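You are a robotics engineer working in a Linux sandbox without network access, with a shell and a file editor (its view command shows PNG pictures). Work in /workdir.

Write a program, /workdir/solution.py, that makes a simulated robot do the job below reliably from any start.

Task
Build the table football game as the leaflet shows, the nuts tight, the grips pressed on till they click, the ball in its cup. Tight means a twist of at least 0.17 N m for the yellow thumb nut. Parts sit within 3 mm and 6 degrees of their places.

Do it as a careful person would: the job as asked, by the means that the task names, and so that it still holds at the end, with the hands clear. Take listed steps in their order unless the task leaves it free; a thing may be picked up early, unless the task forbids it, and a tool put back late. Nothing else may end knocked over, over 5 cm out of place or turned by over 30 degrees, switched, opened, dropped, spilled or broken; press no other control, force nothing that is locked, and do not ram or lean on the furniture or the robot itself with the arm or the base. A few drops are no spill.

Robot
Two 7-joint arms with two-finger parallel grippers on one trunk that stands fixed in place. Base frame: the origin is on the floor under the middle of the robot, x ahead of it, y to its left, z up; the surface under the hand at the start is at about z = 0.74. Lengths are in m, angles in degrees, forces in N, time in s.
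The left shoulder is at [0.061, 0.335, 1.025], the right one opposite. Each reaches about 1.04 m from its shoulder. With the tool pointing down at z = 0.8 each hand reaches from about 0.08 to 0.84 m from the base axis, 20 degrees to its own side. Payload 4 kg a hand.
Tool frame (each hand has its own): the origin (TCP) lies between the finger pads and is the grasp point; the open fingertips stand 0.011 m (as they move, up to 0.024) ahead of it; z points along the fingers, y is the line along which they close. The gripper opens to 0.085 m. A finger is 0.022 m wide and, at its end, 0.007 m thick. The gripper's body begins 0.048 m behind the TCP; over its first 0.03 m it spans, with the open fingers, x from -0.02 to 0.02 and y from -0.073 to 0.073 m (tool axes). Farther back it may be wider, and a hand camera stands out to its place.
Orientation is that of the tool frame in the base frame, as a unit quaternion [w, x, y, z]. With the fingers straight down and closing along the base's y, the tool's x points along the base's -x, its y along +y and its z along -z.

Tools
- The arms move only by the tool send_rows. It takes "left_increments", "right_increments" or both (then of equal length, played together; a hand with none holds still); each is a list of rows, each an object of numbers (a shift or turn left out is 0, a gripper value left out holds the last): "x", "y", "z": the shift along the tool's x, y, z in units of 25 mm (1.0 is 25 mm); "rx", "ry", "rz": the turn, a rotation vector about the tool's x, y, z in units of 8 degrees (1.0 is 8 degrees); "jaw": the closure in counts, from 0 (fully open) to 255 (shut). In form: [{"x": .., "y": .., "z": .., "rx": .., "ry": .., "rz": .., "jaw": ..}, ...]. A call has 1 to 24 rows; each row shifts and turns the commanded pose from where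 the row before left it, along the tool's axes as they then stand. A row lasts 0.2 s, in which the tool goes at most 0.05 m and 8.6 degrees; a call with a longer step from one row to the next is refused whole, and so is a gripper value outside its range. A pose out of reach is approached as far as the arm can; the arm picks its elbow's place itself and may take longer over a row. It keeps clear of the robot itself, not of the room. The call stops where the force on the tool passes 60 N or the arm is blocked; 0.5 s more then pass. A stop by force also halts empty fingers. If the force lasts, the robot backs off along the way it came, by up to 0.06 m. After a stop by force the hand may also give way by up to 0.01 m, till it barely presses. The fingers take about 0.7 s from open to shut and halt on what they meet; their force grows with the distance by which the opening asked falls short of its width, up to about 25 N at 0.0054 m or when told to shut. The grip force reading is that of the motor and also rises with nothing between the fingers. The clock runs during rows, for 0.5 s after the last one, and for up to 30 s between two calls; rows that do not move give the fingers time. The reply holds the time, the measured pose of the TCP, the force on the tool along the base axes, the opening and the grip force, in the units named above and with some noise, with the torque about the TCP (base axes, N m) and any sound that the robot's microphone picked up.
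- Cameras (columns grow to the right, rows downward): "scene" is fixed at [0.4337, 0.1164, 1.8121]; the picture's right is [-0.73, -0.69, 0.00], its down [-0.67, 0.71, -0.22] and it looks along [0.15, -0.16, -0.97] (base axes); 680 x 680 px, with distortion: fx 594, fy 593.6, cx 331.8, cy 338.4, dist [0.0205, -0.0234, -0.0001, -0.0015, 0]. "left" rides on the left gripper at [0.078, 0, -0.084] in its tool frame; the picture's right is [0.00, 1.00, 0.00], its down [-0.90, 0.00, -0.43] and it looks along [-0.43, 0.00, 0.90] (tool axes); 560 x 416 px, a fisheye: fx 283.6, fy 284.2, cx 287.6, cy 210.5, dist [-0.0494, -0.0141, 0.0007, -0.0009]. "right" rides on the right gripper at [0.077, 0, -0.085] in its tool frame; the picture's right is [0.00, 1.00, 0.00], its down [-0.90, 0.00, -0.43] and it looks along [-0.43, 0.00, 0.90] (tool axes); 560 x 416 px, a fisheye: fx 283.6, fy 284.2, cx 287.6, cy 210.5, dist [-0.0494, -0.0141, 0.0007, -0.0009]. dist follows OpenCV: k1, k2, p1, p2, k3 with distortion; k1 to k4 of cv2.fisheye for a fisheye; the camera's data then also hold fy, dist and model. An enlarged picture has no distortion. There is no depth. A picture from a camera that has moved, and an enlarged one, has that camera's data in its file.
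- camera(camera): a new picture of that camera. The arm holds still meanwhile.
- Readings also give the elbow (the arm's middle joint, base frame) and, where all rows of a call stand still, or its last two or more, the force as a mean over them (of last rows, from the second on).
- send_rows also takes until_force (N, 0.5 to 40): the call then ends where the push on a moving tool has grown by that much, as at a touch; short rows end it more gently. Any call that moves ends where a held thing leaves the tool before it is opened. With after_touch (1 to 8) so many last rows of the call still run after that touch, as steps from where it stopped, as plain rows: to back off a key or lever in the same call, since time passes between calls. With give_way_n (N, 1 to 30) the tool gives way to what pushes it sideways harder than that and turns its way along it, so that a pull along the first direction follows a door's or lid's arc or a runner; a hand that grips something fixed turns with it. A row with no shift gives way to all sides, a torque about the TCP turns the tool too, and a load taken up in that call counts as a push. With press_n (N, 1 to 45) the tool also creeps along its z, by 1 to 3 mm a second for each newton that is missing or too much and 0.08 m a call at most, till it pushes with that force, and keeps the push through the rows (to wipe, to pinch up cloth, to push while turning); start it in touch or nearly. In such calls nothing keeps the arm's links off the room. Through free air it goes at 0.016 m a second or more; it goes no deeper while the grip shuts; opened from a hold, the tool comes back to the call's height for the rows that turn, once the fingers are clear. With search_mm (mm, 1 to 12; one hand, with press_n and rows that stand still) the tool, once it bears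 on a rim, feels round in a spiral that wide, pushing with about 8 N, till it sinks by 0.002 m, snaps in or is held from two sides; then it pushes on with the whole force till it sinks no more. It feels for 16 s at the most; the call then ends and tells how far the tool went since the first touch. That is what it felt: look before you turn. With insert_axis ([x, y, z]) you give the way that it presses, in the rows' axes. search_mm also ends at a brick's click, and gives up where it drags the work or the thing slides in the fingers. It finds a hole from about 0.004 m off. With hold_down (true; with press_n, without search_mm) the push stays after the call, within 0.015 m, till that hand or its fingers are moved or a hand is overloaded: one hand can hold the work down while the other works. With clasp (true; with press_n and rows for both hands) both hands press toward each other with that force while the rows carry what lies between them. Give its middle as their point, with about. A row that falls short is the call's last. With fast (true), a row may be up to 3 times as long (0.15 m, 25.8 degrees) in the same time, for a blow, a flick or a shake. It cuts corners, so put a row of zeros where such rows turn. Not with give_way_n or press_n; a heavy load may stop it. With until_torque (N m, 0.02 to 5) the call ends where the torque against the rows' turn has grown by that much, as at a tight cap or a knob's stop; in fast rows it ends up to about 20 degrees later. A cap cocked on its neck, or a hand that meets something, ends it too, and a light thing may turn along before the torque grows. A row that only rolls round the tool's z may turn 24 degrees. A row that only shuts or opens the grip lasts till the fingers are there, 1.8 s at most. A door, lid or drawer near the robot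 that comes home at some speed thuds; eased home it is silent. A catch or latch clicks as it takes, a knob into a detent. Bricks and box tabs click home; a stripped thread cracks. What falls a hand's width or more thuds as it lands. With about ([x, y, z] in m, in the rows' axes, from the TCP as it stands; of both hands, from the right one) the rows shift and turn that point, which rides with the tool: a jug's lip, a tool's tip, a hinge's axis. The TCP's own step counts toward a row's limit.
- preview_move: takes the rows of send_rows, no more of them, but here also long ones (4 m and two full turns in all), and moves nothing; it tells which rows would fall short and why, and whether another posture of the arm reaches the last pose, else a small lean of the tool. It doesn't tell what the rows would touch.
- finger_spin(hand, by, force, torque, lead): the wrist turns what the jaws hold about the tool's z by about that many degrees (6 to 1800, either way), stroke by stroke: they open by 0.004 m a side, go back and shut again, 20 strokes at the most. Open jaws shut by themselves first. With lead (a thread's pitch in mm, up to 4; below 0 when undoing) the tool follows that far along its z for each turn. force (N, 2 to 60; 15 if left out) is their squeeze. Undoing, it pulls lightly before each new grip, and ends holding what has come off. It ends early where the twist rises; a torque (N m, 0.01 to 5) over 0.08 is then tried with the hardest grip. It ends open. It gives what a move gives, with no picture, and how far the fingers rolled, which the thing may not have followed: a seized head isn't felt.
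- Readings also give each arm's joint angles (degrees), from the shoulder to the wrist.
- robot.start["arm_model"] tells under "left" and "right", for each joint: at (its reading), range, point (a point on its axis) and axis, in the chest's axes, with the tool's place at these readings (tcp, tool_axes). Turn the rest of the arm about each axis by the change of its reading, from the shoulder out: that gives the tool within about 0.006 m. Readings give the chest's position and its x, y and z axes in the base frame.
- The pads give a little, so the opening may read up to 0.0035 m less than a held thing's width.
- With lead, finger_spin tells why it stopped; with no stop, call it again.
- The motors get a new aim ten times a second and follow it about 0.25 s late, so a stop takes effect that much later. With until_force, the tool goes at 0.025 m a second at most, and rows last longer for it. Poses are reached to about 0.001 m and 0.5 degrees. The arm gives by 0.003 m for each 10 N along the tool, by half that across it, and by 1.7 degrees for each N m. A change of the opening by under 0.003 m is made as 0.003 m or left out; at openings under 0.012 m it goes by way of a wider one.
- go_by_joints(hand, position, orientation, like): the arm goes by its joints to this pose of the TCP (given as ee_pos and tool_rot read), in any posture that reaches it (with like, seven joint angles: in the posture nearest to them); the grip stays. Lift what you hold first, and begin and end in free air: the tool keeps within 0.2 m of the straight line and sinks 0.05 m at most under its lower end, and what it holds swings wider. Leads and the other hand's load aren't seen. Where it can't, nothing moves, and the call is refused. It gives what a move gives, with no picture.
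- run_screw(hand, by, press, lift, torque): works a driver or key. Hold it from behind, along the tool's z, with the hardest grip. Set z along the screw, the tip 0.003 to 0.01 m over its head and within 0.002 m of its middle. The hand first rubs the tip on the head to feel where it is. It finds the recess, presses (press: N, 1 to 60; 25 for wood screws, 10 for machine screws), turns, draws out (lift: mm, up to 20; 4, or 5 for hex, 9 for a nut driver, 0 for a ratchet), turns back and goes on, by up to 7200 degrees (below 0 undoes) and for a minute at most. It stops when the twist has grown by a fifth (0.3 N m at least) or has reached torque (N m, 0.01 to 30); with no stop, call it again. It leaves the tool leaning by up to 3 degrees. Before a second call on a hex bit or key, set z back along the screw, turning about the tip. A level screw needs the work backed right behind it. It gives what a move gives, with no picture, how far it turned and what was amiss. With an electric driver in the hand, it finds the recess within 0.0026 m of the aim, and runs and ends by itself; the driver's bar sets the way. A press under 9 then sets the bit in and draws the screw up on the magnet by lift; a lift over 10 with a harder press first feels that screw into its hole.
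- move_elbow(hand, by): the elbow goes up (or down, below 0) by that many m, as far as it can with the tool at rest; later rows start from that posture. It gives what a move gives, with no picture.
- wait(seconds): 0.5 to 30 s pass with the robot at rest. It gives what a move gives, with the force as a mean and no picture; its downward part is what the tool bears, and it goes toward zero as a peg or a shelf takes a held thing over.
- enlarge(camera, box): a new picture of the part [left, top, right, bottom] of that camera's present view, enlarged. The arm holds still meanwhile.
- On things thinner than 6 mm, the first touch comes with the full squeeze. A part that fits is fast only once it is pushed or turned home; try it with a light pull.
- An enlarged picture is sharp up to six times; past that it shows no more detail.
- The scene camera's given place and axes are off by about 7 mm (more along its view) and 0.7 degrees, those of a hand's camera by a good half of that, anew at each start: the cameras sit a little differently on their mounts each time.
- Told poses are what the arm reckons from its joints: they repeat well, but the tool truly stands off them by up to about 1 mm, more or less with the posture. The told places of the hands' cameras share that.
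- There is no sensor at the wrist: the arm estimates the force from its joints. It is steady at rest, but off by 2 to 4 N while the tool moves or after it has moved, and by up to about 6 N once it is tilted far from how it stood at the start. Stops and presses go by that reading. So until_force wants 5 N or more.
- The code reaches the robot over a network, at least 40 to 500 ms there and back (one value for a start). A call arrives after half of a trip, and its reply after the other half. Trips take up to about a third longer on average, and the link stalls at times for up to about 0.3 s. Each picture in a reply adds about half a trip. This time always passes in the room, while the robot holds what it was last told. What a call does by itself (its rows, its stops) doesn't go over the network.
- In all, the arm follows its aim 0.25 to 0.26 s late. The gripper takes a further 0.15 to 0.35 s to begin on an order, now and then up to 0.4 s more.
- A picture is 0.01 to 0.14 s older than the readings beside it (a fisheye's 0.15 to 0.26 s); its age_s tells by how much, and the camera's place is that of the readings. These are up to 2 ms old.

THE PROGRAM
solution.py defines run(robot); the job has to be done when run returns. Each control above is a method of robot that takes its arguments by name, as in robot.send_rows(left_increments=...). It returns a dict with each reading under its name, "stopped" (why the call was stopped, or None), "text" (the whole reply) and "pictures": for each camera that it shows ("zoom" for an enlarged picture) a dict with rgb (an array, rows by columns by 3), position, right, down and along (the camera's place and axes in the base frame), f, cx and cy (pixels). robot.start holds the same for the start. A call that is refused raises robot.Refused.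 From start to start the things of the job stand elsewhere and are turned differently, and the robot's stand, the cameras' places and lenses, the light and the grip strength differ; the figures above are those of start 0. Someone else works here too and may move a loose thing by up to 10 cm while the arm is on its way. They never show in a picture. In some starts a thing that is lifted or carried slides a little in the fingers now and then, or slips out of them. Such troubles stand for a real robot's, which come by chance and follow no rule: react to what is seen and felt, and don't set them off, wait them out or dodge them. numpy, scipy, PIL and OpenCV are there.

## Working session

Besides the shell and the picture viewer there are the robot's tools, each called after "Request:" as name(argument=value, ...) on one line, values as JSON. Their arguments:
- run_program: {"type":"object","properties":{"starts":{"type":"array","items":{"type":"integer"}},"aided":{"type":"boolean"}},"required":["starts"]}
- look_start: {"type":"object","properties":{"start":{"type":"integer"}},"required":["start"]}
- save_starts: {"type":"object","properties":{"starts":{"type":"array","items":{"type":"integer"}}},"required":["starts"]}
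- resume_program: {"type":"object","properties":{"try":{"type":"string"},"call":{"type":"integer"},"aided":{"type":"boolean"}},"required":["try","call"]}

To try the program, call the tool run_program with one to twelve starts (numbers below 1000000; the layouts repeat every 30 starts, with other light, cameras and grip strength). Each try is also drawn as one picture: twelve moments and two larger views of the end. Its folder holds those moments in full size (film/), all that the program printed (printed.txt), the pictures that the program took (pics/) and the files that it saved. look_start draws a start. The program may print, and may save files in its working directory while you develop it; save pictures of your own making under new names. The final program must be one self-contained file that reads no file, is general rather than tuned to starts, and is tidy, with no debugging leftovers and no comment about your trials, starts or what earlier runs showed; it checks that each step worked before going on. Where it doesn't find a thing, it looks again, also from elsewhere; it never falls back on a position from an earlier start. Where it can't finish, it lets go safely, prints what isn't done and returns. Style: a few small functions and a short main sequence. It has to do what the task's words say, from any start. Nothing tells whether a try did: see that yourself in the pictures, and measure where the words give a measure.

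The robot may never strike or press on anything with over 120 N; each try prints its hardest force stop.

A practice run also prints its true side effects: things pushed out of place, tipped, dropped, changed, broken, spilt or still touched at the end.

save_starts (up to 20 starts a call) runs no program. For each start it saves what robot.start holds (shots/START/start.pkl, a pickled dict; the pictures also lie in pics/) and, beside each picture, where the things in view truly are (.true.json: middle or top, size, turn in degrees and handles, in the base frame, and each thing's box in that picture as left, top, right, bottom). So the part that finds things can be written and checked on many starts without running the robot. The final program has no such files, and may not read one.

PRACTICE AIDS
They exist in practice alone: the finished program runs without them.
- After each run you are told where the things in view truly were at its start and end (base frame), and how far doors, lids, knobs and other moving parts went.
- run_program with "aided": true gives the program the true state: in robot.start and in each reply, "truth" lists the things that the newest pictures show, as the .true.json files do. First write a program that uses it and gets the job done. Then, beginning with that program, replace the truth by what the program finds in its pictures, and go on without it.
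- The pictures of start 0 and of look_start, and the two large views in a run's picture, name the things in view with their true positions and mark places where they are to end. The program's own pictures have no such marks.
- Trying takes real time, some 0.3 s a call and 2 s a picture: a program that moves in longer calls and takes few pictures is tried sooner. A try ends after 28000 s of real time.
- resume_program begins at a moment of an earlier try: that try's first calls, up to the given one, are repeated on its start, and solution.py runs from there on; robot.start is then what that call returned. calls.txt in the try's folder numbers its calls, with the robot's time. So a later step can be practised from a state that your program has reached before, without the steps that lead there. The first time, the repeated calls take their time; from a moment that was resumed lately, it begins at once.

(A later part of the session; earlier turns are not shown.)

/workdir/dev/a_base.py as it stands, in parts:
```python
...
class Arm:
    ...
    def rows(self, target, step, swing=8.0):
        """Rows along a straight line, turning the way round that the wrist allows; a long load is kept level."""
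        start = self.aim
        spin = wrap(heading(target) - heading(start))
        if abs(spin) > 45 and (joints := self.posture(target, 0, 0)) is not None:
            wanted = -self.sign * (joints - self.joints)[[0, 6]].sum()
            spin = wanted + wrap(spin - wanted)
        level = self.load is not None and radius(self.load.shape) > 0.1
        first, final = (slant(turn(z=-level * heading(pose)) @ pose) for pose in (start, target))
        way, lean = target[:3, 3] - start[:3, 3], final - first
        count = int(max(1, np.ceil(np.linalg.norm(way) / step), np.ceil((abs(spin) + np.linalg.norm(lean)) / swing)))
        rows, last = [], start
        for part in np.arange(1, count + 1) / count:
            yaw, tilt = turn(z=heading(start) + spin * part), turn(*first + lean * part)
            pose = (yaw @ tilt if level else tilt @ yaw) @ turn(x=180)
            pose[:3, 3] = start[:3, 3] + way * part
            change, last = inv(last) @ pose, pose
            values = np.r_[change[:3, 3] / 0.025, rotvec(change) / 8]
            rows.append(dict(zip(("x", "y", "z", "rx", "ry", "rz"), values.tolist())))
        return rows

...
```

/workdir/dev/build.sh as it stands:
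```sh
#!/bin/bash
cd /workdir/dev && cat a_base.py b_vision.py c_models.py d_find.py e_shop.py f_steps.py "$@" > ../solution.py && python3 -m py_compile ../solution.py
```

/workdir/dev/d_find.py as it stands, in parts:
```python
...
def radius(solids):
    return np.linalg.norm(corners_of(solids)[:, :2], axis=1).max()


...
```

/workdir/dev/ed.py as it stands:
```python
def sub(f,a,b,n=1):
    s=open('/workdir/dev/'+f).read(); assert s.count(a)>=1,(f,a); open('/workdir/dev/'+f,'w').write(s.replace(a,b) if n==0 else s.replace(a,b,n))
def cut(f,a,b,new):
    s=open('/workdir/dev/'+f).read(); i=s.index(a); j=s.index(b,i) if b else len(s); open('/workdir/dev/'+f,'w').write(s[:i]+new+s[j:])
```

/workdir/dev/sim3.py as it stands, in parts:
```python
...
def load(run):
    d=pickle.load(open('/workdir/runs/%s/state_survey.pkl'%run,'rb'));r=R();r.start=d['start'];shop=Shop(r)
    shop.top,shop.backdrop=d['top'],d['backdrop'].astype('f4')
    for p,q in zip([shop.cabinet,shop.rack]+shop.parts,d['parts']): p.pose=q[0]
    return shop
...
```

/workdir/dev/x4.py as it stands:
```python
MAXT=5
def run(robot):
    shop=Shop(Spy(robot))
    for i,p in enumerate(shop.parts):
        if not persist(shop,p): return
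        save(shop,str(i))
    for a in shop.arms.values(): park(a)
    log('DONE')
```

Request:
run_program(starts=[66,64,82,100,102,103,109,115,117,118], aided=true)

```text
start 66: the program crashed; ended at 147 s after 59 calls; force stops 0; side effects: tf goal0 is still touched; picture: runs/026_start66/film.png
truly, at the start (base frame, m): football cabinet middle [0.741, 0.033, 0.784], turned -94.0 degrees; red defence rod middle [0.713, 0.334, 0.783], turned -90.0 degrees; blue attack rod middle [0.736, 0.294, 0.783], turned 90.0 degrees; red attack rod middle [0.713, 0.426, 0.783], turned -90.0 degrees; blue defence rod middle [0.736, 0.386, 0.783], turned 90.0 degrees; red goal middle [0.651, -0.214, 0.766], turned 101.0 degrees; red score bar middle [0.567, -0.205, 0.757], turned -4.0 degrees; top rail middle [0.503, 0.027, 0.746], turned -92.0 degrees; blue goal middle [0.669, -0.463, 0.766], turned -161.0 degrees; blue score bar middle [0.544, -0.442, 0.757], turned 52.0 degrees; top rail middle [0.595, 0.107, 0.746], turned -88.0 degrees; small ball middle [0.623, 0.36, 0.795], turned -90.0 degrees; red rod grip middle [0.764, -0.314, 0.749], turned -89.0 degrees; blue rod grip middle [0.76, -0.237, 0.749], turned 57.0 degrees; red rod grip middle [0.688, -0.295, 0.749], turned -77.0 degrees; blue rod grip middle [0.588, -0.322, 0.749], turned 109.0 degrees
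truly, at the end (base frame, m): football cabinet middle [0.741, 0.033, 0.784], turned -94.0 degrees; red defence rod middle [0.713, 0.334, 0.783], turned -90.0 degrees; blue attack rod middle [0.736, 0.294, 0.783], turned 90.0 degrees; red attack rod middle [0.713, 0.426, 0.783], turned -90.0 degrees; blue defence rod middle [0.736, 0.386, 0.783], turned 90.0 degrees; red goal middle [0.652, -0.215, 0.766], turned 101.0 degrees; red score bar middle [0.567, -0.205, 0.757], turned -4.0 degrees; top rail middle [0.503, 0.027, 0.746], turned -92.0 degrees; blue goal middle [0.669, -0.463, 0.766], turned -161.0 degrees; blue score bar middle [0.544, -0.442, 0.757], turned 52.0 degrees; top rail middle [0.595, 0.107, 0.746], turned -88.0 degrees; small ball middle [0.623, 0.36, 0.795], turned -90.0 degrees; red rod grip middle [0.764, -0.314, 0.749], turned -89.0 degrees; blue rod grip middle [0.76, -0.237, 0.749], turned 57.0 degrees; red rod grip middle [0.688, -0.295, 0.749], turned -77.0 degrees; blue rod grip middle [0.588, -0.322, 0.749], turned 109.0 degrees
Traceback (most recent call last):
  File "solution.py", line 1715, in run
    if not persist(shop,p): return
           ~~~~~~~^^^^^^^^
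  File "solution.py", line 1610, in persist
    prepare(shop, part)
    ~~~~~~~^^^^^^^^^^^^
  File "solution.py", line 1589, in prepare
    make_room(shop)
    ~~~~~~~~~^^^^^^
  File "solution.py", line 1360, in make_room
    if clear_way(shop):
       ~~~~~~~~~^^^^^^
  File "solution.py", line 1295, in clear_way
    set_down(*fetch(shop, part, aside(shop, part)))
              ~~~~~^^^^^^^^^^^^^^^^^^^^^^^^^^^^^^^
  File "solution.py", line 1259, in fetch
    if pick(shop, arm, part, grasp, start):
       ~~~~^^^^^^^^^^^^^^^^^^^^^^^^^^^^^^^
  File "solution.py", line 1136, in pick
    arm.check(arm.move(shift(z=0.06) @ arm.aim), f"the {part.name} isn't lifted")
              ~~~~~~~~^^^^^^^^^^^^^^^^^^^^^^^^^
  File "solution.py", line 171, in move
    rows += self.rows(target, min(step, 0.025) if self.load else step)
            ~~~~~~~~~^^^^^^^^^^^^^^^^^^^^^^^^^^^^^^^^^^^^^^^^^^^^^^^^^
  File "solution.py", line 146, in rows
    first, final = (slant(turn(z=-level * heading(pose)) @ pose) for pose in (start, target))
    ^^^^^^^^^^^^
  File "solution.py", line 146, in <genexpr>
    first, final = (slant(turn(z=-level * heading(pose)) @ pose) for pose in (start, target))
                                 ^^^^^^
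TypeError: The numpy boolean negative, the `-` operator, is not supported, use the `~` operator or the logical_not function instead.

start 64: the program crashed; ended at 147 s after 58 calls; force stops 0; side effects: tf scorer1 is still touched; picture: runs/026_start64/film.png
truly, at the start (base frame, m): football cabinet middle [0.658, 0.185, 0.784], turned -89.0 degrees; red defence rod middle [0.663, 0.434, 0.783], turned -90.0 degrees; blue attack rod middle [0.686, 0.394, 0.783], turned 90.0 degrees; red attack rod middle [0.663, 0.526, 0.783], turned -90.0 degrees; blue defence rod middle [0.686, 0.486, 0.783], turned 90.0 degrees; red goal middle [0.814, -0.206, 0.766], turned -88.0 degrees; red score bar middle [0.481, -0.282, 0.757], turned -74.0 degrees; top rail middle [0.458, 0.177, 0.746], turned 91.0 degrees; blue goal middle [0.644, -0.399, 0.766], turned 15.0 degrees; blue score bar middle [0.632, -0.11, 0.757], turned 30.0 degrees; top rail middle [0.502, 0.188, 0.746], turned -93.0 degrees; small ball middle [0.573, 0.46, 0.795], turned -90.0 degrees; red rod grip middle [0.764, -0.072, 0.749], turned -99.0 degrees; blue rod grip middle [0.661, -0.204, 0.749], turned 113.0 degrees; red rod grip middle [0.588, -0.214, 0.749], turned -76.0 degrees; blue rod grip middle [0.514, -0.195, 0.749], turned 65.0 degrees
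truly, at the end (base frame, m): football cabinet middle [0.658, 0.185, 0.784], turned -89.0 degrees; red defence rod middle [0.663, 0.434, 0.783], turned -90.0 degrees; blue attack rod middle [0.686, 0.394, 0.783], turned 90.0 degrees; red attack rod middle [0.663, 0.526, 0.783], turned -90.0 degrees; blue defence rod middle [0.686, 0.486, 0.783], turned 90.0 degrees; red goal middle [0.814, -0.206, 0.766], turned -88.0 degrees; red score bar middle [0.481, -0.282, 0.757], turned -74.0 degrees; top rail middle [0.458, 0.177, 0.746], turned 91.0 degrees; blue goal middle [0.644, -0.399, 0.766], turned 15.0 degrees; blue score bar middle [0.631, -0.11, 0.758], turned 30.0 degrees; top rail middle [0.502, 0.188, 0.746], turned -93.0 degrees; small ball middle [0.573, 0.46, 0.795], turned -90.0 degrees; red rod grip middle [0.764, -0.072, 0.749], turned -99.0 degrees; blue rod grip middle [0.661, -0.204, 0.749], turned 113.0 degrees; red rod grip middle [0.588, -0.214, 0.749], turned -76.0 degrees; blue rod grip middle [0.514, -0.195, 0.749], turned 65.0 degrees
Traceback (most recent call last):
  File "solution.py", line 1715, in run
    if not persist(shop,p): return
           ~~~~~~~^^^^^^^^
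  File "solution.py", line 1610, in persist
    prepare(shop, part)
    ~~~~~~~^^^^^^^^^^^^
  File "solution.py", line 1589, in prepare
    make_room(shop)
    ~~~~~~~~~^^^^^^
  File "solution.py", line 1360, in make_room
    if clear_way(shop):
       ~~~~~~~~~^^^^^^
  File "solution.py", line 1295, in clear_way
    set_down(*fetch(shop, part, aside(shop, part)))
              ~~~~~^^^^^^^^^^^^^^^^^^^^^^^^^^^^^^^
  File "solution.py", line 1259, in fetch
    if pick(shop, arm, part, grasp, start):
       ~~~~^^^^^^^^^^^^^^^^^^^^^^^^^^^^^^^
  File "solution.py", line 1136, in pick
    arm.check(arm.move(shift(z=0.06) @ arm.aim), f"the {part.name} isn't lifted")
              ~~~~~~~~^^^^^^^^^^^^^^^^^^^^^^^^^
  File "solution.py", line 171, in move
    rows += self.rows(target, min(step, 0.025) if self.load else step)
            ~~~~~~~~~^^^^^^^^^^^^^^^^^^^^^^^^^^^^^^^^^^^^^^^^^^^^^^^^^
  File "solution.py", line 146, in rows
    first, final = (slant(turn(z=-level * heading(pose)) @ pose) for pose in (start, target))
    ^^^^^^^^^^^^
  File "solution.py", line 146, in <genexpr>
    first, final = (slant(turn(z=-level * heading(pose)) @ pose) for pose in (start, target))
                                 ^^^^^^
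TypeError: The numpy boolean negative, the `-` operator, is not supported, use the `~` operator or the logical_not function instead.

start 82: the program crashed; ended at 140 s after 56 calls; force stops 0; side effects: tf scorer1 is still touched; picture: runs/026_start82/film.png
truly, at the start (base frame, m): football cabinet middle [0.69, -0.013, 0.784], turned -87.0 degrees; red defence rod middle [0.663, 0.234, 0.783], turned -90.0 degrees; blue attack rod middle [0.686, 0.194, 0.783], turned 90.0 degrees; red attack rod middle [0.663, 0.326, 0.783], turned -90.0 degrees; blue defence rod middle [0.686, 0.286, 0.783], turned 90.0 degrees; red goal middle [0.644, -0.305, 0.766], turned -10.0 degrees; red score bar middle [0.634, -0.528, 0.757], turned 80.0 degrees; top rail middle [0.46, -0.058, 0.746], turned -94.0 degrees; blue goal middle [0.812, -0.283, 0.766], turned -69.0 degrees; blue score bar middle [0.482, -0.307, 0.757], turned 12.0 degrees; top rail middle [0.516, -0.022, 0.746], turned 88.0 degrees; small ball middle [0.573, 0.26, 0.795], turned -90.0 degrees; red rod grip middle [0.834, -0.405, 0.749], turned -72.0 degrees; blue rod grip middle [0.631, -0.413, 0.749], turned 75.0 degrees; red rod grip middle [0.567, -0.357, 0.749], turned -104.0 degrees; blue rod grip middle [0.548, -0.433, 0.749], turned 72.0 degrees
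truly, at the end (base frame, m): football cabinet middle [0.69, -0.013, 0.784], turned -87.0 degrees; red defence rod middle [0.663, 0.234, 0.783], turned -90.0 degrees; blue attack rod middle [0.686, 0.194, 0.783], turned 90.0 degrees; red attack rod middle [0.663, 0.326, 0.783], turned -90.0 degrees; blue defence rod middle [0.686, 0.286, 0.783], turned 90.0 degrees; red goal middle [0.644, -0.305, 0.766], turned -10.0 degrees; red score bar middle [0.634, -0.528, 0.757], turned 80.0 degrees; top rail middle [0.46, -0.058, 0.746], turned -94.0 degrees; blue goal middle [0.812, -0.283, 0.766], turned -69.0 degrees; blue score bar middle [0.481, -0.307, 0.758], turned 12.0 degrees; top rail middle [0.516, -0.022, 0.746], turned 88.0 degrees; small ball middle [0.573, 0.26, 0.795], turned -90.0 degrees; red rod grip middle [0.834, -0.405, 0.749], turned -72.0 degrees; blue rod grip middle [0.631, -0.413, 0.749], turned 75.0 degrees; red rod grip middle [0.567, -0.357, 0.749], turned -104.0 degrees; blue rod grip middle [0.548, -0.433, 0.749], turned 72.0 degrees
Traceback (most recent call last):
  File "solution.py", line 1715, in run
    if not persist(shop,p): return
           ~~~~~~~^^^^^^^^
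  File "solution.py", line 1610, in persist
    prepare(shop, part)
    ~~~~~~~^^^^^^^^^^^^
  File "solution.py", line 1589, in prepare
    make_room(shop)
    ~~~~~~~~~^^^^^^
  File "solution.py", line 1360, in make_room
    if clear_way(shop):
       ~~~~~~~~~^^^^^^
  File "solution.py", line 1295, in clear_way
    set_down(*fetch(shop, part, aside(shop, part)))
              ~~~~~^^^^^^^^^^^^^^^^^^^^^^^^^^^^^^^
  File "solution.py", line 1259, in fetch
    if pick(shop, arm, part, grasp, start):
       ~~~~^^^^^^^^^^^^^^^^^^^^^^^^^^^^^^^
  File "solution.py", line 1136, in pick
    arm.check(arm.move(shift(z=0.06) @ arm.aim), f"the {part.name} isn't lifted")
              ~~~~~~~~^^^^^^^^^^^^^^^^^^^^^^^^^
  File "solution.py", line 171, in move
    rows += self.rows(target, min(step, 0.025) if self.load else step)
            ~~~~~~~~~^^^^^^^^^^^^^^^^^^^^^^^^^^^^^^^^^^^^^^^^^^^^^^^^^
  File "solution.py", line 146, in rows
    first, final = (slant(turn(z=-level * heading(pose)) @ pose) for pose in (start, target))
    ^^^^^^^^^^^^
  File "solution.py", line 146, in <genexpr>
    first, final = (slant(turn(z=-level * heading(pose)) @ pose) for pose in (start, target))
                                 ^^^^^^
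TypeError: The numpy boolean negative, the `-` operator, is not supported, use the `~` operator or the logical_not function instead.

start 100: the program crashed; ended at 150 s after 56 calls; force stops 0; side effects: tf scorer1 is still touched; picture: runs/026_start100/film.png
truly, at the start (base frame, m): football cabinet middle [0.679, -0.041, 0.784], turned -91.0 degrees; red defence rod middle [0.663, 0.234, 0.783], turned -90.0 degrees; blue attack rod middle [0.686, 0.194, 0.783], turned 90.0 degrees; red attack rod middle [0.663, 0.326, 0.783], turned -90.0 degrees; blue defence rod middle [0.686, 0.286, 0.783], turned 90.0 degrees; red goal middle [0.611, -0.31, 0.766], turned 68.0 degrees; red score bar middle [0.553, -0.569, 0.757], turned 69.0 degrees; top rail middle [0.449, -0.042, 0.746], turned -87.0 degrees; blue goal middle [0.776, -0.311, 0.766], turned -158.0 degrees; blue score bar middle [0.488, -0.273, 0.757], turned 0.0 degrees; top rail middle [0.511, -0.047, 0.746], turned -87.0 degrees; small ball middle [0.573, 0.26, 0.795], turned -90.0 degrees; red rod grip middle [0.759, -0.404, 0.749], turned -101.0 degrees; blue rod grip middle [0.651, -0.389, 0.749], turned 92.0 degrees; red rod grip middle [0.592, -0.448, 0.749], turned -107.0 degrees; blue rod grip middle [0.55, -0.384, 0.749], turned 80.0 degrees
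truly, at the end (base frame, m): football cabinet middle [0.679, -0.041, 0.784], turned -91.0 degrees; red defence rod middle [0.663, 0.234, 0.783], turned -90.0 degrees; blue attack rod middle [0.686, 0.194, 0.783], turned 90.0 degrees; red attack rod middle [0.663, 0.326, 0.783], turned -90.0 degrees; blue defence rod middle [0.686, 0.286, 0.783], turned 90.0 degrees; red goal middle [0.611, -0.31, 0.766], turned 68.0 degrees; red score bar middle [0.553, -0.569, 0.757], turned 69.0 degrees; top rail middle [0.449, -0.042, 0.746], turned -87.0 degrees; blue goal middle [0.776, -0.311, 0.766], turned -158.0 degrees; blue score bar middle [0.489, -0.273, 0.758], turned 0.0 degrees; top rail middle [0.511, -0.047, 0.746], turned -87.0 degrees; small ball middle [0.573, 0.26, 0.795], turned -90.0 degrees; red rod grip middle [0.759, -0.404, 0.749], turned -101.0 degrees; blue rod grip middle [0.651, -0.389, 0.749], turned 92.0 degrees; red rod grip middle [0.592, -0.448, 0.749], turned -107.0 degrees; blue rod grip middle [0.55, -0.384, 0.749], turned 80.0 degrees
Traceback (most recent call last):
  File "solution.py", line 1715, in run
    if not persist(shop,p): return
           ~~~~~~~^^^^^^^^
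  File "solution.py", line 1610, in persist
    prepare(shop, part)
    ~~~~~~~^^^^^^^^^^^^
  File "solution.py", line 1589, in prepare
    make_room(shop)
    ~~~~~~~~~^^^^^^
  File "solution.py", line 1360, in make_room
    if clear_way(shop):
       ~~~~~~~~~^^^^^^
  File "solution.py", line 1295, in clear_way
    set_down(*fetch(shop, part, aside(shop, part)))
              ~~~~~^^^^^^^^^^^^^^^^^^^^^^^^^^^^^^^
  File "solution.py", line 1259, in fetch
    if pick(shop, arm, part, grasp, start):
       ~~~~^^^^^^^^^^^^^^^^^^^^^^^^^^^^^^^
  File "solution.py", line 1136, in pick
    arm.check(arm.move(shift(z=0.06) @ arm.aim), f"the {part.name} isn't lifted")
              ~~~~~~~~^^^^^^^^^^^^^^^^^^^^^^^^^
  File "solution.py", line 171, in move
    rows += self.rows(target, min(step, 0.025) if self.load else step)
            ~~~~~~~~~^^^^^^^^^^^^^^^^^^^^^^^^^^^^^^^^^^^^^^^^^^^^^^^^^
  File "solution.py", line 146, in rows
    first, final = (slant(turn(z=-level * heading(pose)) @ pose) for pose in (start, target))
    ^^^^^^^^^^^^
  File "solution.py", line 146, in <genexpr>
    first, final = (slant(turn(z=-level * heading(pose)) @ pose) for pose in (start, target))
                                 ^^^^^^
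TypeError: The numpy boolean negative, the `-` operator, is not supported, use the `~` operator or the logical_not function instead.

start 102: the program crashed; ended at 167 s after 56 calls; force stops 0; side effects: tf goal0 is still touched; picture: runs/026_start102/film.png
truly, at the start (base frame, m): football cabinet middle [0.717, 0.118, 0.784], turned -86.0 degrees; red defence rod middle [0.714, 0.384, 0.783], turned -90.0 degrees; blue attack rod middle [0.736, 0.344, 0.783], turned 90.0 degrees; red attack rod middle [0.714, 0.476, 0.783], turned -90.0 degrees; blue defence rod middle [0.736, 0.436, 0.783], turned 90.0 degrees; red goal middle [0.716, -0.129, 0.766], turned 90.0 degrees; red score bar middle [0.51, -0.135, 0.757], turned 3.0 degrees; top rail middle [0.506, 0.092, 0.746], turned -84.0 degrees; blue goal middle [0.854, -0.188, 0.766], turned 84.0 degrees; blue score bar middle [0.557, -0.115, 0.757], turned 176.0 degrees; top rail middle [0.567, 0.123, 0.746], turned -88.0 degrees; small ball middle [0.623, 0.41, 0.795], turned -90.0 degrees; red rod grip middle [0.727, -0.195, 0.749], turned -69.0 degrees; blue rod grip middle [0.717, -0.256, 0.749], turned 110.0 degrees; red rod grip middle [0.634, -0.238, 0.749], turned -120.0 degrees; blue rod grip middle [0.56, -0.268, 0.749], turned 85.0 degrees
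truly, at the end (base frame, m): football cabinet middle [0.717, 0.118, 0.784], turned -86.0 degrees; red defence rod middle [0.714, 0.384, 0.783], turned -90.0 degrees; blue attack rod middle [0.736, 0.344, 0.783], turned 90.0 degrees; red attack rod middle [0.714, 0.476, 0.783], turned -90.0 degrees; blue defence rod middle [0.736, 0.436, 0.783], turned 90.0 degrees; red goal middle [0.716, -0.128, 0.766], turned 89.0 degrees; red score bar middle [0.51, -0.135, 0.757], turned 3.0 degrees; top rail middle [0.506, 0.092, 0.746], turned -84.0 degrees; blue goal middle [0.854, -0.188, 0.766], turned 84.0 degrees; blue score bar middle [0.557, -0.115, 0.757], turned 176.0 degrees; top rail middle [0.567, 0.123, 0.746], turned -88.0 degrees; small ball middle [0.623, 0.41, 0.795], turned -90.0 degrees; red rod grip middle [0.727, -0.195, 0.749], turned -69.0 degrees; blue rod grip middle [0.717, -0.256, 0.749], turned 110.0 degrees; red rod grip middle [0.634, -0.238, 0.749], turned -120.0 degrees; blue rod grip middle [0.56, -0.268, 0.749], turned 85.0 degrees
Traceback (most recent call last):
  File "solution.py", line 1715, in run
    if not persist(shop,p): return
           ~~~~~~~^^^^^^^^
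  File "solution.py", line 1610, in persist
    prepare(shop, part)
    ~~~~~~~^^^^^^^^^^^^
  File "solution.py", line 1589, in prepare
    make_room(shop)
    ~~~~~~~~~^^^^^^
  File "solution.py", line 1360, in make_room
    if clear_way(shop):
       ~~~~~~~~~^^^^^^
  File "solution.py", line 1295, in clear_way
    set_down(*fetch(shop, part, aside(shop, part)))
              ~~~~~^^^^^^^^^^^^^^^^^^^^^^^^^^^^^^^
  File "solution.py", line 1259, in fetch
    if pick(shop, arm, part, grasp, start):
       ~~~~^^^^^^^^^^^^^^^^^^^^^^^^^^^^^^^
  File "solution.py", line 1136, in pick
    arm.check(arm.move(shift(z=0.06) @ arm.aim), f"the {part.name} isn't lifted")
              ~~~~~~~~^^^^^^^^^^^^^^^^^^^^^^^^^
  File "solution.py", line 171, in move
    rows += self.rows(target, min(step, 0.025) if self.load else step)
            ~~~~~~~~~^^^^^^^^^^^^^^^^^^^^^^^^^^^^^^^^^^^^^^^^^^^^^^^^^
  File "solution.py", line 146, in rows
    first, final = (slant(turn(z=-level * heading(pose)) @ pose) for pose in (start, target))
    ^^^^^^^^^^^^
  File "solution.py", line 146, in <genexpr>
    first, final = (slant(turn(z=-level * heading(pose)) @ pose) for pose in (start, target))
                                 ^^^^^^
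TypeError: The numpy boolean negative, the `-` operator, is not supported, use the `~` operator or the logical_not function instead.

start 103: the program crashed; ended at 145 s after 56 calls; force stops 0; side effects: tf goal0 is still touched; picture: runs/026_start103/film.png
truly, at the start (base frame, m): football cabinet middle [0.783, -0.005, 0.784], turned 88.0 degrees; red defence rod middle [0.663, 0.284, 0.783], turned -90.0 degrees; blue attack rod middle [0.686, 0.244, 0.783], turned 90.0 degrees; red attack rod middle [0.663, 0.376, 0.783], turned -90.0 degrees; blue defence rod middle [0.686, 0.336, 0.783], turned 90.0 degrees; red goal middle [0.674, -0.253, 0.766], turned 18.0 degrees; red score bar middle [0.658, -0.443, 0.757], turned -169.0 degrees; top rail middle [0.475, 0.052, 0.746], turned -93.0 degrees; blue goal middle [0.579, -0.12, 0.766], turned 113.0 degrees; blue score bar middle [0.558, -0.238, 0.757], turned -31.0 degrees; top rail middle [0.513, 0.01, 0.746], turned -90.0 degrees; small ball middle [0.573, 0.31, 0.795], turned -90.0 degrees; red rod grip middle [0.721, -0.332, 0.749], turned -71.0 degrees; blue rod grip middle [0.636, -0.332, 0.749], turned 83.0 degrees; red rod grip middle [0.552, -0.337, 0.749], turned -115.0 degrees; blue rod grip middle [0.523, -0.404, 0.749], turned 75.0 degrees
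truly, at the end (base frame, m): football cabinet middle [0.783, -0.005, 0.784], turned 88.0 degrees; red defence rod middle [0.663, 0.284, 0.783], turned -90.0 degrees; blue attack rod middle [0.686, 0.244, 0.783], turned 90.0 degrees; red attack rod middle [0.663, 0.376, 0.783], turned -90.0 degrees; blue defence rod middle [0.686, 0.336, 0.783], turned 90.0 degrees; red goal middle [0.675, -0.253, 0.766], turned 18.0 degrees; red score bar middle [0.658, -0.443, 0.757], turned -169.0 degrees; top rail middle [0.475, 0.052, 0.746], turned -93.0 degrees; blue goal middle [0.579, -0.12, 0.766], turned 113.0 degrees; blue score bar middle [0.558, -0.238, 0.757], turned -31.0 degrees; top rail middle [0.513, 0.01, 0.746], turned -90.0 degrees; small ball middle [0.573, 0.31, 0.795], turned -90.0 degrees; red rod grip middle [0.721, -0.332, 0.749], turned -71.0 degrees; blue rod grip middle [0.636, -0.332, 0.749], turned 83.0 degrees; red rod grip middle [0.552, -0.337, 0.749], turned -115.0 degrees; blue rod grip middle [0.523, -0.404, 0.749], turned 75.0 degrees
Traceback (most recent call last):
  File "solution.py", line 1715, in run
    if not persist(shop,p): return
           ~~~~~~~^^^^^^^^
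  File "solution.py", line 1610, in persist
    prepare(shop, part)
    ~~~~~~~^^^^^^^^^^^^
  File "solution.py", line 1589, in prepare
    make_room(shop)
    ~~~~~~~~~^^^^^^
  File "solution.py", line 1360, in make_room
    if clear_way(shop):
       ~~~~~~~~~^^^^^^
  File "solution.py", line 1295, in clear_way
    set_down(*fetch(shop, part, aside(shop, part)))
              ~~~~~^^^^^^^^^^^^^^^^^^^^^^^^^^^^^^^
  File "solution.py", line 1259, in fetch
    if pick(shop, arm, part, grasp, start):
       ~~~~^^^^^^^^^^^^^^^^^^^^^^^^^^^^^^^
  File "solution.py", line 1136, in pick
    arm.check(arm.move(shift(z=0.06) @ arm.aim), f"the {part.name} isn't lifted")
              ~~~~~~~~^^^^^^^^^^^^^^^^^^^^^^^^^
  File "solution.py", line 171, in move
    rows += self.rows(target, min(step, 0.025) if self.load else step)
            ~~~~~~~~~^^^^^^^^^^^^^^^^^^^^^^^^^^^^^^^^^^^^^^^^^^^^^^^^^
  File "solution.py", line 146, in rows
    first, final = (slant(turn(z=-level * heading(pose)) @ pose) for pose in (start, target))
    ^^^^^^^^^^^^
  File "solution.py", line 146, in <genexpr>
    first, final = (slant(turn(z=-level * heading(pose)) @ pose) for pose in (start, target))
                                 ^^^^^^
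TypeError: The numpy boolean negative, the `-` operator, is not supported, use the `~` operator or the logical_not function instead.

start 109: the program crashed; ended at 137 s after 56 calls; force stops 0; side effects: tf goal0 is still touched; picture: runs/026_start109/film.png
truly, at the start (base frame, m): football cabinet middle [0.723, -0.033, 0.784], turned -78.0 degrees; red defence rod middle [0.663, 0.234, 0.783], turned -90.0 degrees; blue attack rod middle [0.686, 0.194, 0.783], turned 90.0 degrees; red attack rod middle [0.663, 0.326, 0.783], turned -90.0 degrees; blue defence rod middle [0.686, 0.286, 0.783], turned 90.0 degrees; red goal middle [0.567, -0.286, 0.766], turned 7.0 degrees; red score bar middle [0.758, -0.457, 0.757], turned -100.0 degrees; top rail middle [0.476, 0.081, 0.746], turned -89.0 degrees; blue goal middle [0.903, -0.294, 0.766], turned 129.0 degrees; blue score bar middle [0.491, -0.547, 0.757], turned 55.0 degrees; top rail middle [0.533, -0.063, 0.746], turned -88.0 degrees; small ball middle [0.573, 0.26, 0.795], turned -90.0 degrees; red rod grip middle [0.719, -0.381, 0.749], turned -93.0 degrees; blue rod grip middle [0.739, -0.289, 0.749], turned 57.0 degrees; red rod grip middle [0.626, -0.449, 0.749], turned -114.0 degrees; blue rod grip middle [0.553, -0.439, 0.749], turned 74.0 degrees
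truly, at the end (base frame, m): football cabinet middle [0.723, -0.033, 0.784], turned -78.0 degrees; red defence rod middle [0.663, 0.234, 0.783], turned -90.0 degrees; blue attack rod middle [0.686, 0.194, 0.783], turned 90.0 degrees; red attack rod middle [0.663, 0.326, 0.783], turned -90.0 degrees; blue defence rod middle [0.686, 0.286, 0.783], turned 90.0 degrees; red goal middle [0.568, -0.287, 0.766], turned 7.0 degrees; red score bar middle [0.758, -0.457, 0.757], turned -100.0 degrees; top rail middle [0.476, 0.081, 0.746], turned -89.0 degrees; blue goal middle [0.903, -0.294, 0.766], turned 129.0 degrees; blue score bar middle [0.491, -0.547, 0.757], turned 55.0 degrees; top rail middle [0.533, -0.063, 0.746], turned -88.0 degrees; small ball middle [0.573, 0.26, 0.795], turned -90.0 degrees; red rod grip middle [0.719, -0.381, 0.749], turned -93.0 degrees; blue rod grip middle [0.739, -0.289, 0.749], turned 57.0 degrees; red rod grip middle [0.626, -0.449, 0.749], turned -114.0 degrees; blue rod grip middle [0.553, -0.439, 0.749], turned 74.0 degrees
Traceback (most recent call last):
  File "solution.py", line 1715, in run
    if not persist(shop,p): return
           ~~~~~~~^^^^^^^^
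  File "solution.py", line 1610, in persist
    prepare(shop, part)
    ~~~~~~~^^^^^^^^^^^^
  File "solution.py", line 1589, in prepare
    make_room(shop)
    ~~~~~~~~~^^^^^^
  File "solution.py", line 1360, in make_room
    if clear_way(shop):
       ~~~~~~~~~^^^^^^
  File "solution.py", line 1295, in clear_way
    set_down(*fetch(shop, part, aside(shop, part)))
              ~~~~~^^^^^^^^^^^^^^^^^^^^^^^^^^^^^^^
  File "solution.py", line 1259, in fetch
    if pick(shop, arm, part, grasp, start):
       ~~~~^^^^^^^^^^^^^^^^^^^^^^^^^^^^^^^
  File "solution.py", line 1136, in pick
    arm.check(arm.move(shift(z=0.06) @ arm.aim), f"the {part.name} isn't lifted")
              ~~~~~~~~^^^^^^^^^^^^^^^^^^^^^^^^^
  File "solution.py", line 171, in move
    rows += self.rows(target, min(step, 0.025) if self.load else step)
            ~~~~~~~~~^^^^^^^^^^^^^^^^^^^^^^^^^^^^^^^^^^^^^^^^^^^^^^^^^
  File "solution.py", line 146, in rows
    first, final = (slant(turn(z=-level * heading(pose)) @ pose) for pose in (start, target))
    ^^^^^^^^^^^^
  File "solution.py", line 146, in <genexpr>
    first, final = (slant(turn(z=-level * heading(pose)) @ pose) for pose in (start, target))
                                 ^^^^^^
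TypeError: The numpy boolean negative, the `-` operator, is not supported, use the `~` operator or the logical_not function instead.

start 115: the program crashed; ended at 142 s after 56 calls; force stops 0; side effects: tf scorer0 is still touched; picture: runs/026_start115/film.png
truly, at the start (base frame, m): football cabinet middle [0.701, -0.001, 0.784], turned -77.0 degrees; red defence rod middle [0.664, 0.284, 0.783], turned -90.0 degrees; blue attack rod middle [0.686, 0.244, 0.783], turned 90.0 degrees; red attack rod middle [0.664, 0.376, 0.783], turned -90.0 degrees; blue defence rod middle [0.686, 0.336, 0.783], turned 90.0 degrees; red goal middle [0.712, -0.272, 0.766], turned -158.0 degrees; red score bar middle [0.495, -0.242, 0.757], turned -176.0 degrees; top rail middle [0.473, 0.039, 0.746], turned -87.0 degrees; blue goal middle [0.884, -0.255, 0.766], turned 95.0 degrees; blue score bar middle [0.534, -0.429, 0.757], turned 95.0 degrees; top rail middle [0.518, 0.01, 0.746], turned -89.0 degrees; small ball middle [0.573, 0.31, 0.795], turned -90.0 degrees; red rod grip middle [0.714, -0.346, 0.749], turned -89.0 degrees; blue rod grip middle [0.629, -0.365, 0.749], turned 76.0 degrees; red rod grip middle [0.554, -0.359, 0.749], turned -106.0 degrees; blue rod grip middle [0.477, -0.37, 0.749], turned 79.0 degrees
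truly, at the end (base frame, m): football cabinet middle [0.701, -0.001, 0.784], turned -77.0 degrees; red defence rod middle [0.664, 0.284, 0.783], turned -90.0 degrees; blue attack rod middle [0.686, 0.244, 0.783], turned 90.0 degrees; red attack rod middle [0.664, 0.376, 0.783], turned -90.0 degrees; blue defence rod middle [0.686, 0.336, 0.783], turned 90.0 degrees; red goal middle [0.712, -0.272, 0.766], turned -158.0 degrees; red score bar middle [0.496, -0.242, 0.758], turned -177.0 degrees; top rail middle [0.473, 0.039, 0.746], turned -87.0 degrees; blue goal middle [0.884, -0.255, 0.766], turned 95.0 degrees; blue score bar middle [0.534, -0.429, 0.757], turned 95.0 degrees; top rail middle [0.518, 0.01, 0.746], turned -89.0 degrees; small ball middle [0.573, 0.31, 0.795], turned -90.0 degrees; red rod grip middle [0.714, -0.346, 0.749], turned -89.0 degrees; blue rod grip middle [0.629, -0.365, 0.749], turned 76.0 degrees; red rod grip middle [0.554, -0.359, 0.749], turned -106.0 degrees; blue rod grip middle [0.477, -0.37, 0.749], turned 79.0 degrees
Traceback (most recent call last):
  File "solution.py", line 1715, in run
    if not persist(shop,p): return
           ~~~~~~~^^^^^^^^
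  File "solution.py", line 1610, in persist
    prepare(shop, part)
    ~~~~~~~^^^^^^^^^^^^
  File "solution.py", line 1589, in prepare
    make_room(shop)
    ~~~~~~~~~^^^^^^
  File "solution.py", line 1360, in make_room
    if clear_way(shop):
       ~~~~~~~~~^^^^^^
  File "solution.py", line 1295, in clear_way
    set_down(*fetch(shop, part, aside(shop, part)))
              ~~~~~^^^^^^^^^^^^^^^^^^^^^^^^^^^^^^^
  File "solution.py", line 1259, in fetch
    if pick(shop, arm, part, grasp, start):
       ~~~~^^^^^^^^^^^^^^^^^^^^^^^^^^^^^^^
  File "solution.py", line 1136, in pick
    arm.check(arm.move(shift(z=0.06) @ arm.aim), f"the {part.name} isn't lifted")
              ~~~~~~~~^^^^^^^^^^^^^^^^^^^^^^^^^
  File "solution.py", line 171, in move
    rows += self.rows(target, min(step, 0.025) if self.load else step)
            ~~~~~~~~~^^^^^^^^^^^^^^^^^^^^^^^^^^^^^^^^^^^^^^^^^^^^^^^^^
  File "solution.py", line 146, in rows
    first, final = (slant(turn(z=-level * heading(pose)) @ pose) for pose in (start, target))
    ^^^^^^^^^^^^
  File "solution.py", line 146, in <genexpr>
    first, final = (slant(turn(z=-level * heading(pose)) @ pose) for pose in (start, target))
                                 ^^^^^^
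TypeError: The numpy boolean negative, the `-` operator, is not supported, use the `~` operator or the logical_not function instead.

start 117: the program crashed; ended at 141 s after 57 calls; force stops 0; side effects: tf goal0 is still touched; picture: runs/026_start117/film.png
truly, at the start (base frame, m): football cabinet middle [0.673, 0.062, 0.784], turned -93.0 degrees; red defence rod middle [0.663, 0.334, 0.783], turned -90.0 degrees; blue attack rod middle [0.686, 0.294, 0.783], turned 90.0 degrees; red attack rod middle [0.663, 0.426, 0.783], turned -90.0 degrees; blue defence rod middle [0.686, 0.386, 0.783], turned 90.0 degrees; red goal middle [0.617, -0.232, 0.766], turned -87.0 degrees; red score bar middle [0.565, -0.403, 0.757], turned -34.0 degrees; top rail middle [0.447, 0.155, 0.746], turned -90.0 degrees; blue goal middle [0.69, -0.378, 0.766], turned 42.0 degrees; blue score bar middle [0.619, -0.172, 0.757], turned 79.0 degrees; top rail middle [0.518, 0.065, 0.746], turned -88.0 degrees; small ball middle [0.573, 0.36, 0.795], turned -90.0 degrees; red rod grip middle [0.73, -0.284, 0.749], turned -85.0 degrees; blue rod grip middle [0.656, -0.285, 0.749], turned 96.0 degrees; red rod grip middle [0.476, -0.173, 0.749], turned -88.0 degrees; blue rod grip middle [0.472, -0.221, 0.749], turned 84.0 degrees
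truly, at the end (base frame, m): football cabinet middle [0.673, 0.062, 0.784], turned -93.0 degrees; red defence rod middle [0.663, 0.334, 0.783], turned -90.0 degrees; blue attack rod middle [0.686, 0.294, 0.783], turned 90.0 degrees; red attack rod middle [0.663, 0.426, 0.783], turned -90.0 degrees; blue defence rod middle [0.686, 0.386, 0.783], turned 90.0 degrees; red goal middle [0.617, -0.232, 0.766], turned -87.0 degrees; red score bar middle [0.565, -0.403, 0.757], turned -34.0 degrees; top rail middle [0.447, 0.155, 0.746], turned -90.0 degrees; blue goal middle [0.69, -0.378, 0.766], turned 42.0 degrees; blue score bar middle [0.619, -0.172, 0.757], turned 79.0 degrees; top rail middle [0.518, 0.065, 0.746], turned -88.0 degrees; small ball middle [0.573, 0.36, 0.795], turned -90.0 degrees; red rod grip middle [0.73, -0.284, 0.749], turned -85.0 degrees; blue rod grip middle [0.656, -0.285, 0.749], turned 96.0 degrees; red rod grip middle [0.476, -0.173, 0.749], turned -88.0 degrees; blue rod grip middle [0.472, -0.221, 0.749], turned 84.0 degrees
Traceback (most recent call last):
  File "solution.py", line 1715, in run
    if not persist(shop,p): return
           ~~~~~~~^^^^^^^^
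  File "solution.py", line 1610, in persist
    prepare(shop, part)
    ~~~~~~~^^^^^^^^^^^^
  File "solution.py", line 1589, in prepare
    make_room(shop)
    ~~~~~~~~~^^^^^^
  File "solution.py", line 1360, in make_room
    if clear_way(shop):
       ~~~~~~~~~^^^^^^
  File "solution.py", line 1295, in clear_way
    set_down(*fetch(shop, part, aside(shop, part)))
              ~~~~~^^^^^^^^^^^^^^^^^^^^^^^^^^^^^^^
  File "solution.py", line 1259, in fetch
    if pick(shop, arm, part, grasp, start):
       ~~~~^^^^^^^^^^^^^^^^^^^^^^^^^^^^^^^
  File "solution.py", line 1136, in pick
    arm.check(arm.move(shift(z=0.06) @ arm.aim), f"the {part.name} isn't lifted")
              ~~~~~~~~^^^^^^^^^^^^^^^^^^^^^^^^^
  File "solution.py", line 171, in move
    rows += self.rows(target, min(step, 0.025) if self.load else step)
            ~~~~~~~~~^^^^^^^^^^^^^^^^^^^^^^^^^^^^^^^^^^^^^^^^^^^^^^^^^
  File "solution.py", line 146, in rows
    first, final = (slant(turn(z=-level * heading(pose)) @ pose) for pose in (start, target))
    ^^^^^^^^^^^^
  File "solution.py", line 146, in <genexpr>
    first, final = (slant(turn(z=-level * heading(pose)) @ pose) for pose in (start, target))
                                 ^^^^^^
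TypeError: The numpy boolean negative, the `-` operator, is not supported, use the `~` operator or the logical_not function instead.

start 118: the program crashed; ended at 143 s after 56 calls; force stops 0; side effects: tf goal0 is still touched; picture: runs/026_start118/film.png
truly, at the start (base frame, m): football cabinet middle [0.73, 0.047, 0.784], turned -69.0 degrees; red defence rod middle [0.663, 0.334, 0.783], turned -90.0 degrees; blue attack rod middle [0.686, 0.294, 0.783], turned 90.0 degrees; red attack rod middle [0.663, 0.426, 0.783], turned -90.0 degrees; blue defence rod middle [0.686, 0.386, 0.783], turned 90.0 degrees; red goal middle [0.541, -0.223, 0.766], turned -5.0 degrees; red score bar middle [0.477, -0.179, 0.757], turned -6.0 degrees; top rail middle [0.459, 0.049, 0.746], turned -90.0 degrees; blue goal middle [0.58, -0.469, 0.766], turned -3.0 degrees; blue score bar middle [0.507, -0.393, 0.757], turned 100.0 degrees; top rail middle [0.531, 0.107, 0.746], turned -92.0 degrees; small ball middle [0.573, 0.36, 0.795], turned -90.0 degrees; red rod grip middle [0.737, -0.228, 0.749], turned -100.0 degrees; blue rod grip middle [0.741, -0.337, 0.749], turned 91.0 degrees; red rod grip middle [0.652, -0.258, 0.749], turned -95.0 degrees; blue rod grip middle [0.498, -0.32, 0.749], turned 67.0 degrees
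truly, at the end (base frame, m): football cabinet middle [0.73, 0.047, 0.784], turned -69.0 degrees; red defence rod middle [0.663, 0.334, 0.783], turned -90.0 degrees; blue attack rod middle [0.686, 0.294, 0.783], turned 90.0 degrees; red attack rod middle [0.663, 0.426, 0.783], turned -90.0 degrees; blue defence rod middle [0.686, 0.386, 0.783], turned 90.0 degrees; red goal middle [0.542, -0.224, 0.766], turned -5.0 degrees; red score bar middle [0.477, -0.179, 0.757], turned -6.0 degrees; top rail middle [0.459, 0.049, 0.746], turned -90.0 degrees; blue goal middle [0.58, -0.469, 0.766], turned -3.0 degrees; blue score bar middle [0.507, -0.393, 0.757], turned 100.0 degrees; top rail middle [0.531, 0.107, 0.746], turned -92.0 degrees; small ball middle [0.573, 0.36, 0.795], turned -90.0 degrees; red rod grip middle [0.737, -0.228, 0.749], turned -100.0 degrees; blue rod grip middle [0.741, -0.337, 0.749], turned 91.0 degrees; red rod grip middle [0.652, -0.258, 0.749], turned -95.0 degrees; blue rod grip middle [0.498, -0.32, 0.749], turned 67.0 degrees
Traceback (most recent call last):
  File "solution.py", line 1715, in run
    if not persist(shop,p): return
           ~~~~~~~^^^^^^^^
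  File "solution.py", line 1610, in persist
    prepare(shop, part)
    ~~~~~~~^^^^^^^^^^^^
  File "solution.py", line 1589, in prepare
    make_room(shop)
    ~~~~~~~~~^^^^^^
  File "solution.py", line 1360, in make_room
    if clear_way(shop):
       ~~~~~~~~~^^^^^^
  File "solution.py", line 1295, in clear_way
    set_down(*fetch(shop, part, aside(shop, part)))
              ~~~~~^^^^^^^^^^^^^^^^^^^^^^^^^^^^^^^
  File "solution.py", line 1259, in fetch
    if pick(shop, arm, part, grasp, start):
       ~~~~^^^^^^^^^^^^^^^^^^^^^^^^^^^^^^^
  File "solution.py", line 1136, in pick
    arm.check(arm.move(shift(z=0.06) @ arm.aim), f"the {part.name} isn't lifted")
              ~~~~~~~~^^^^^^^^^^^^^^^^^^^^^^^^^
  File "solution.py", line 171, in move
    rows += self.rows(target, min(step, 0.025) if self.load else step)
            ~~~~~~~~~^^^^^^^^^^^^^^^^^^^^^^^^^^^^^^^^^^^^^^^^^^^^^^^^^
  File "solution.py", line 146, in rows
    first, final = (slant(turn(z=-level * heading(pose)) @ pose) for pose in (start, target))
    ^^^^^^^^^^^^
  File "solution.py", line 146, in <genexpr>
    first, final = (slant(turn(z=-level * heading(pose)) @ pose) for pose in (start, target))
                                 ^^^^^^
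TypeError: The numpy boolean negative, the `-` operator, is not supported, use the `~` operator or the logical_not function instead.
```

```bash
cd /workdir/dev; python3 - <<'E'
from ed import *
sub('a_base.py','level = self.load is not None and radius(self.load.shape) > 0.1','level = bool(self.load and radius(self.load.shape) > 0.1)')
E
./build.sh dbg.py x4.py
```

```text
(no output)
```

Request:
run_program(starts=[66], aided=true)

```text
start 66: the program ran to its end; ended at 2428 s after 772 calls; force stops 0; side effects: tf nut1 is still touched; picture: runs/027_start66/film.png
truly, at the start (base frame, m): football cabinet middle [0.741, 0.033, 0.784], turned -94.0 degrees; red defence rod middle [0.713, 0.334, 0.783], turned -90.0 degrees; blue attack rod middle [0.736, 0.294, 0.783], turned 90.0 degrees; red attack rod middle [0.713, 0.426, 0.783], turned -90.0 degrees; blue defence rod middle [0.736, 0.386, 0.783], turned 90.0 degrees; red goal middle [0.651, -0.214, 0.766], turned 101.0 degrees; red score bar middle [0.567, -0.205, 0.757], turned -4.0 degrees; top rail middle [0.503, 0.027, 0.746], turned -92.0 degrees; blue goal middle [0.669, -0.463, 0.766], turned -161.0 degrees; blue score bar middle [0.544, -0.442, 0.757], turned 52.0 degrees; top rail middle [0.595, 0.107, 0.746], turned -88.0 degrees; small ball middle [0.623, 0.36, 0.795], turned -90.0 degrees; red rod grip middle [0.764, -0.314, 0.749], turned -89.0 degrees; blue rod grip middle [0.76, -0.237, 0.749], turned 57.0 degrees; red rod grip middle [0.688, -0.295, 0.749], turned -77.0 degrees; blue rod grip middle [0.588, -0.322, 0.749], turned 109.0 degrees
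truly, at the end (base frame, m): football cabinet middle [0.529, -0.057, 0.784], turned -90.0 degrees; red defence rod middle [0.536, 0.041, 0.786], turned -90.0 degrees; blue attack rod middle [0.558, -0.025, 0.786], turned 90.0 degrees; red attack rod middle [0.535, -0.09, 0.786], turned -90.0 degrees; blue defence rod middle [0.557, -0.156, 0.786], turned 90.0 degrees; red goal middle [0.544, 0.1, 0.778], turned 90.0 degrees; red score bar middle [0.719, -0.397, 0.757], turned -139.0 degrees; top rail middle [0.459, -0.058, 0.81], turned -90.0 degrees; blue goal middle [0.544, -0.214, 0.778], turned -90.0 degrees; blue score bar middle [0.544, -0.442, 0.757], turned 52.0 degrees; top rail middle [0.631, -0.058, 0.81], turned -90.0 degrees; small ball middle [0.623, 0.36, 0.795], turned -90.0 degrees; red rod grip middle [0.764, -0.314, 0.749], turned -89.0 degrees; blue rod grip middle [0.76, -0.237, 0.749], turned 57.0 degrees; red rod grip middle [0.688, -0.295, 0.749], turned -77.0 degrees; blue rod grip middle [0.588, -0.322, 0.749], turned 109.0 degrees
red goal: the red goal has slid in the fingers
thumb nut: the thumb nut doesn't run down its stud
thumb nut: the thumb nut misses its stud
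thumb nut: the thumb nut misses its stud
thumb nut: the thumb nut misses its stud
thumb nut: the thumb nut misses its stud
```

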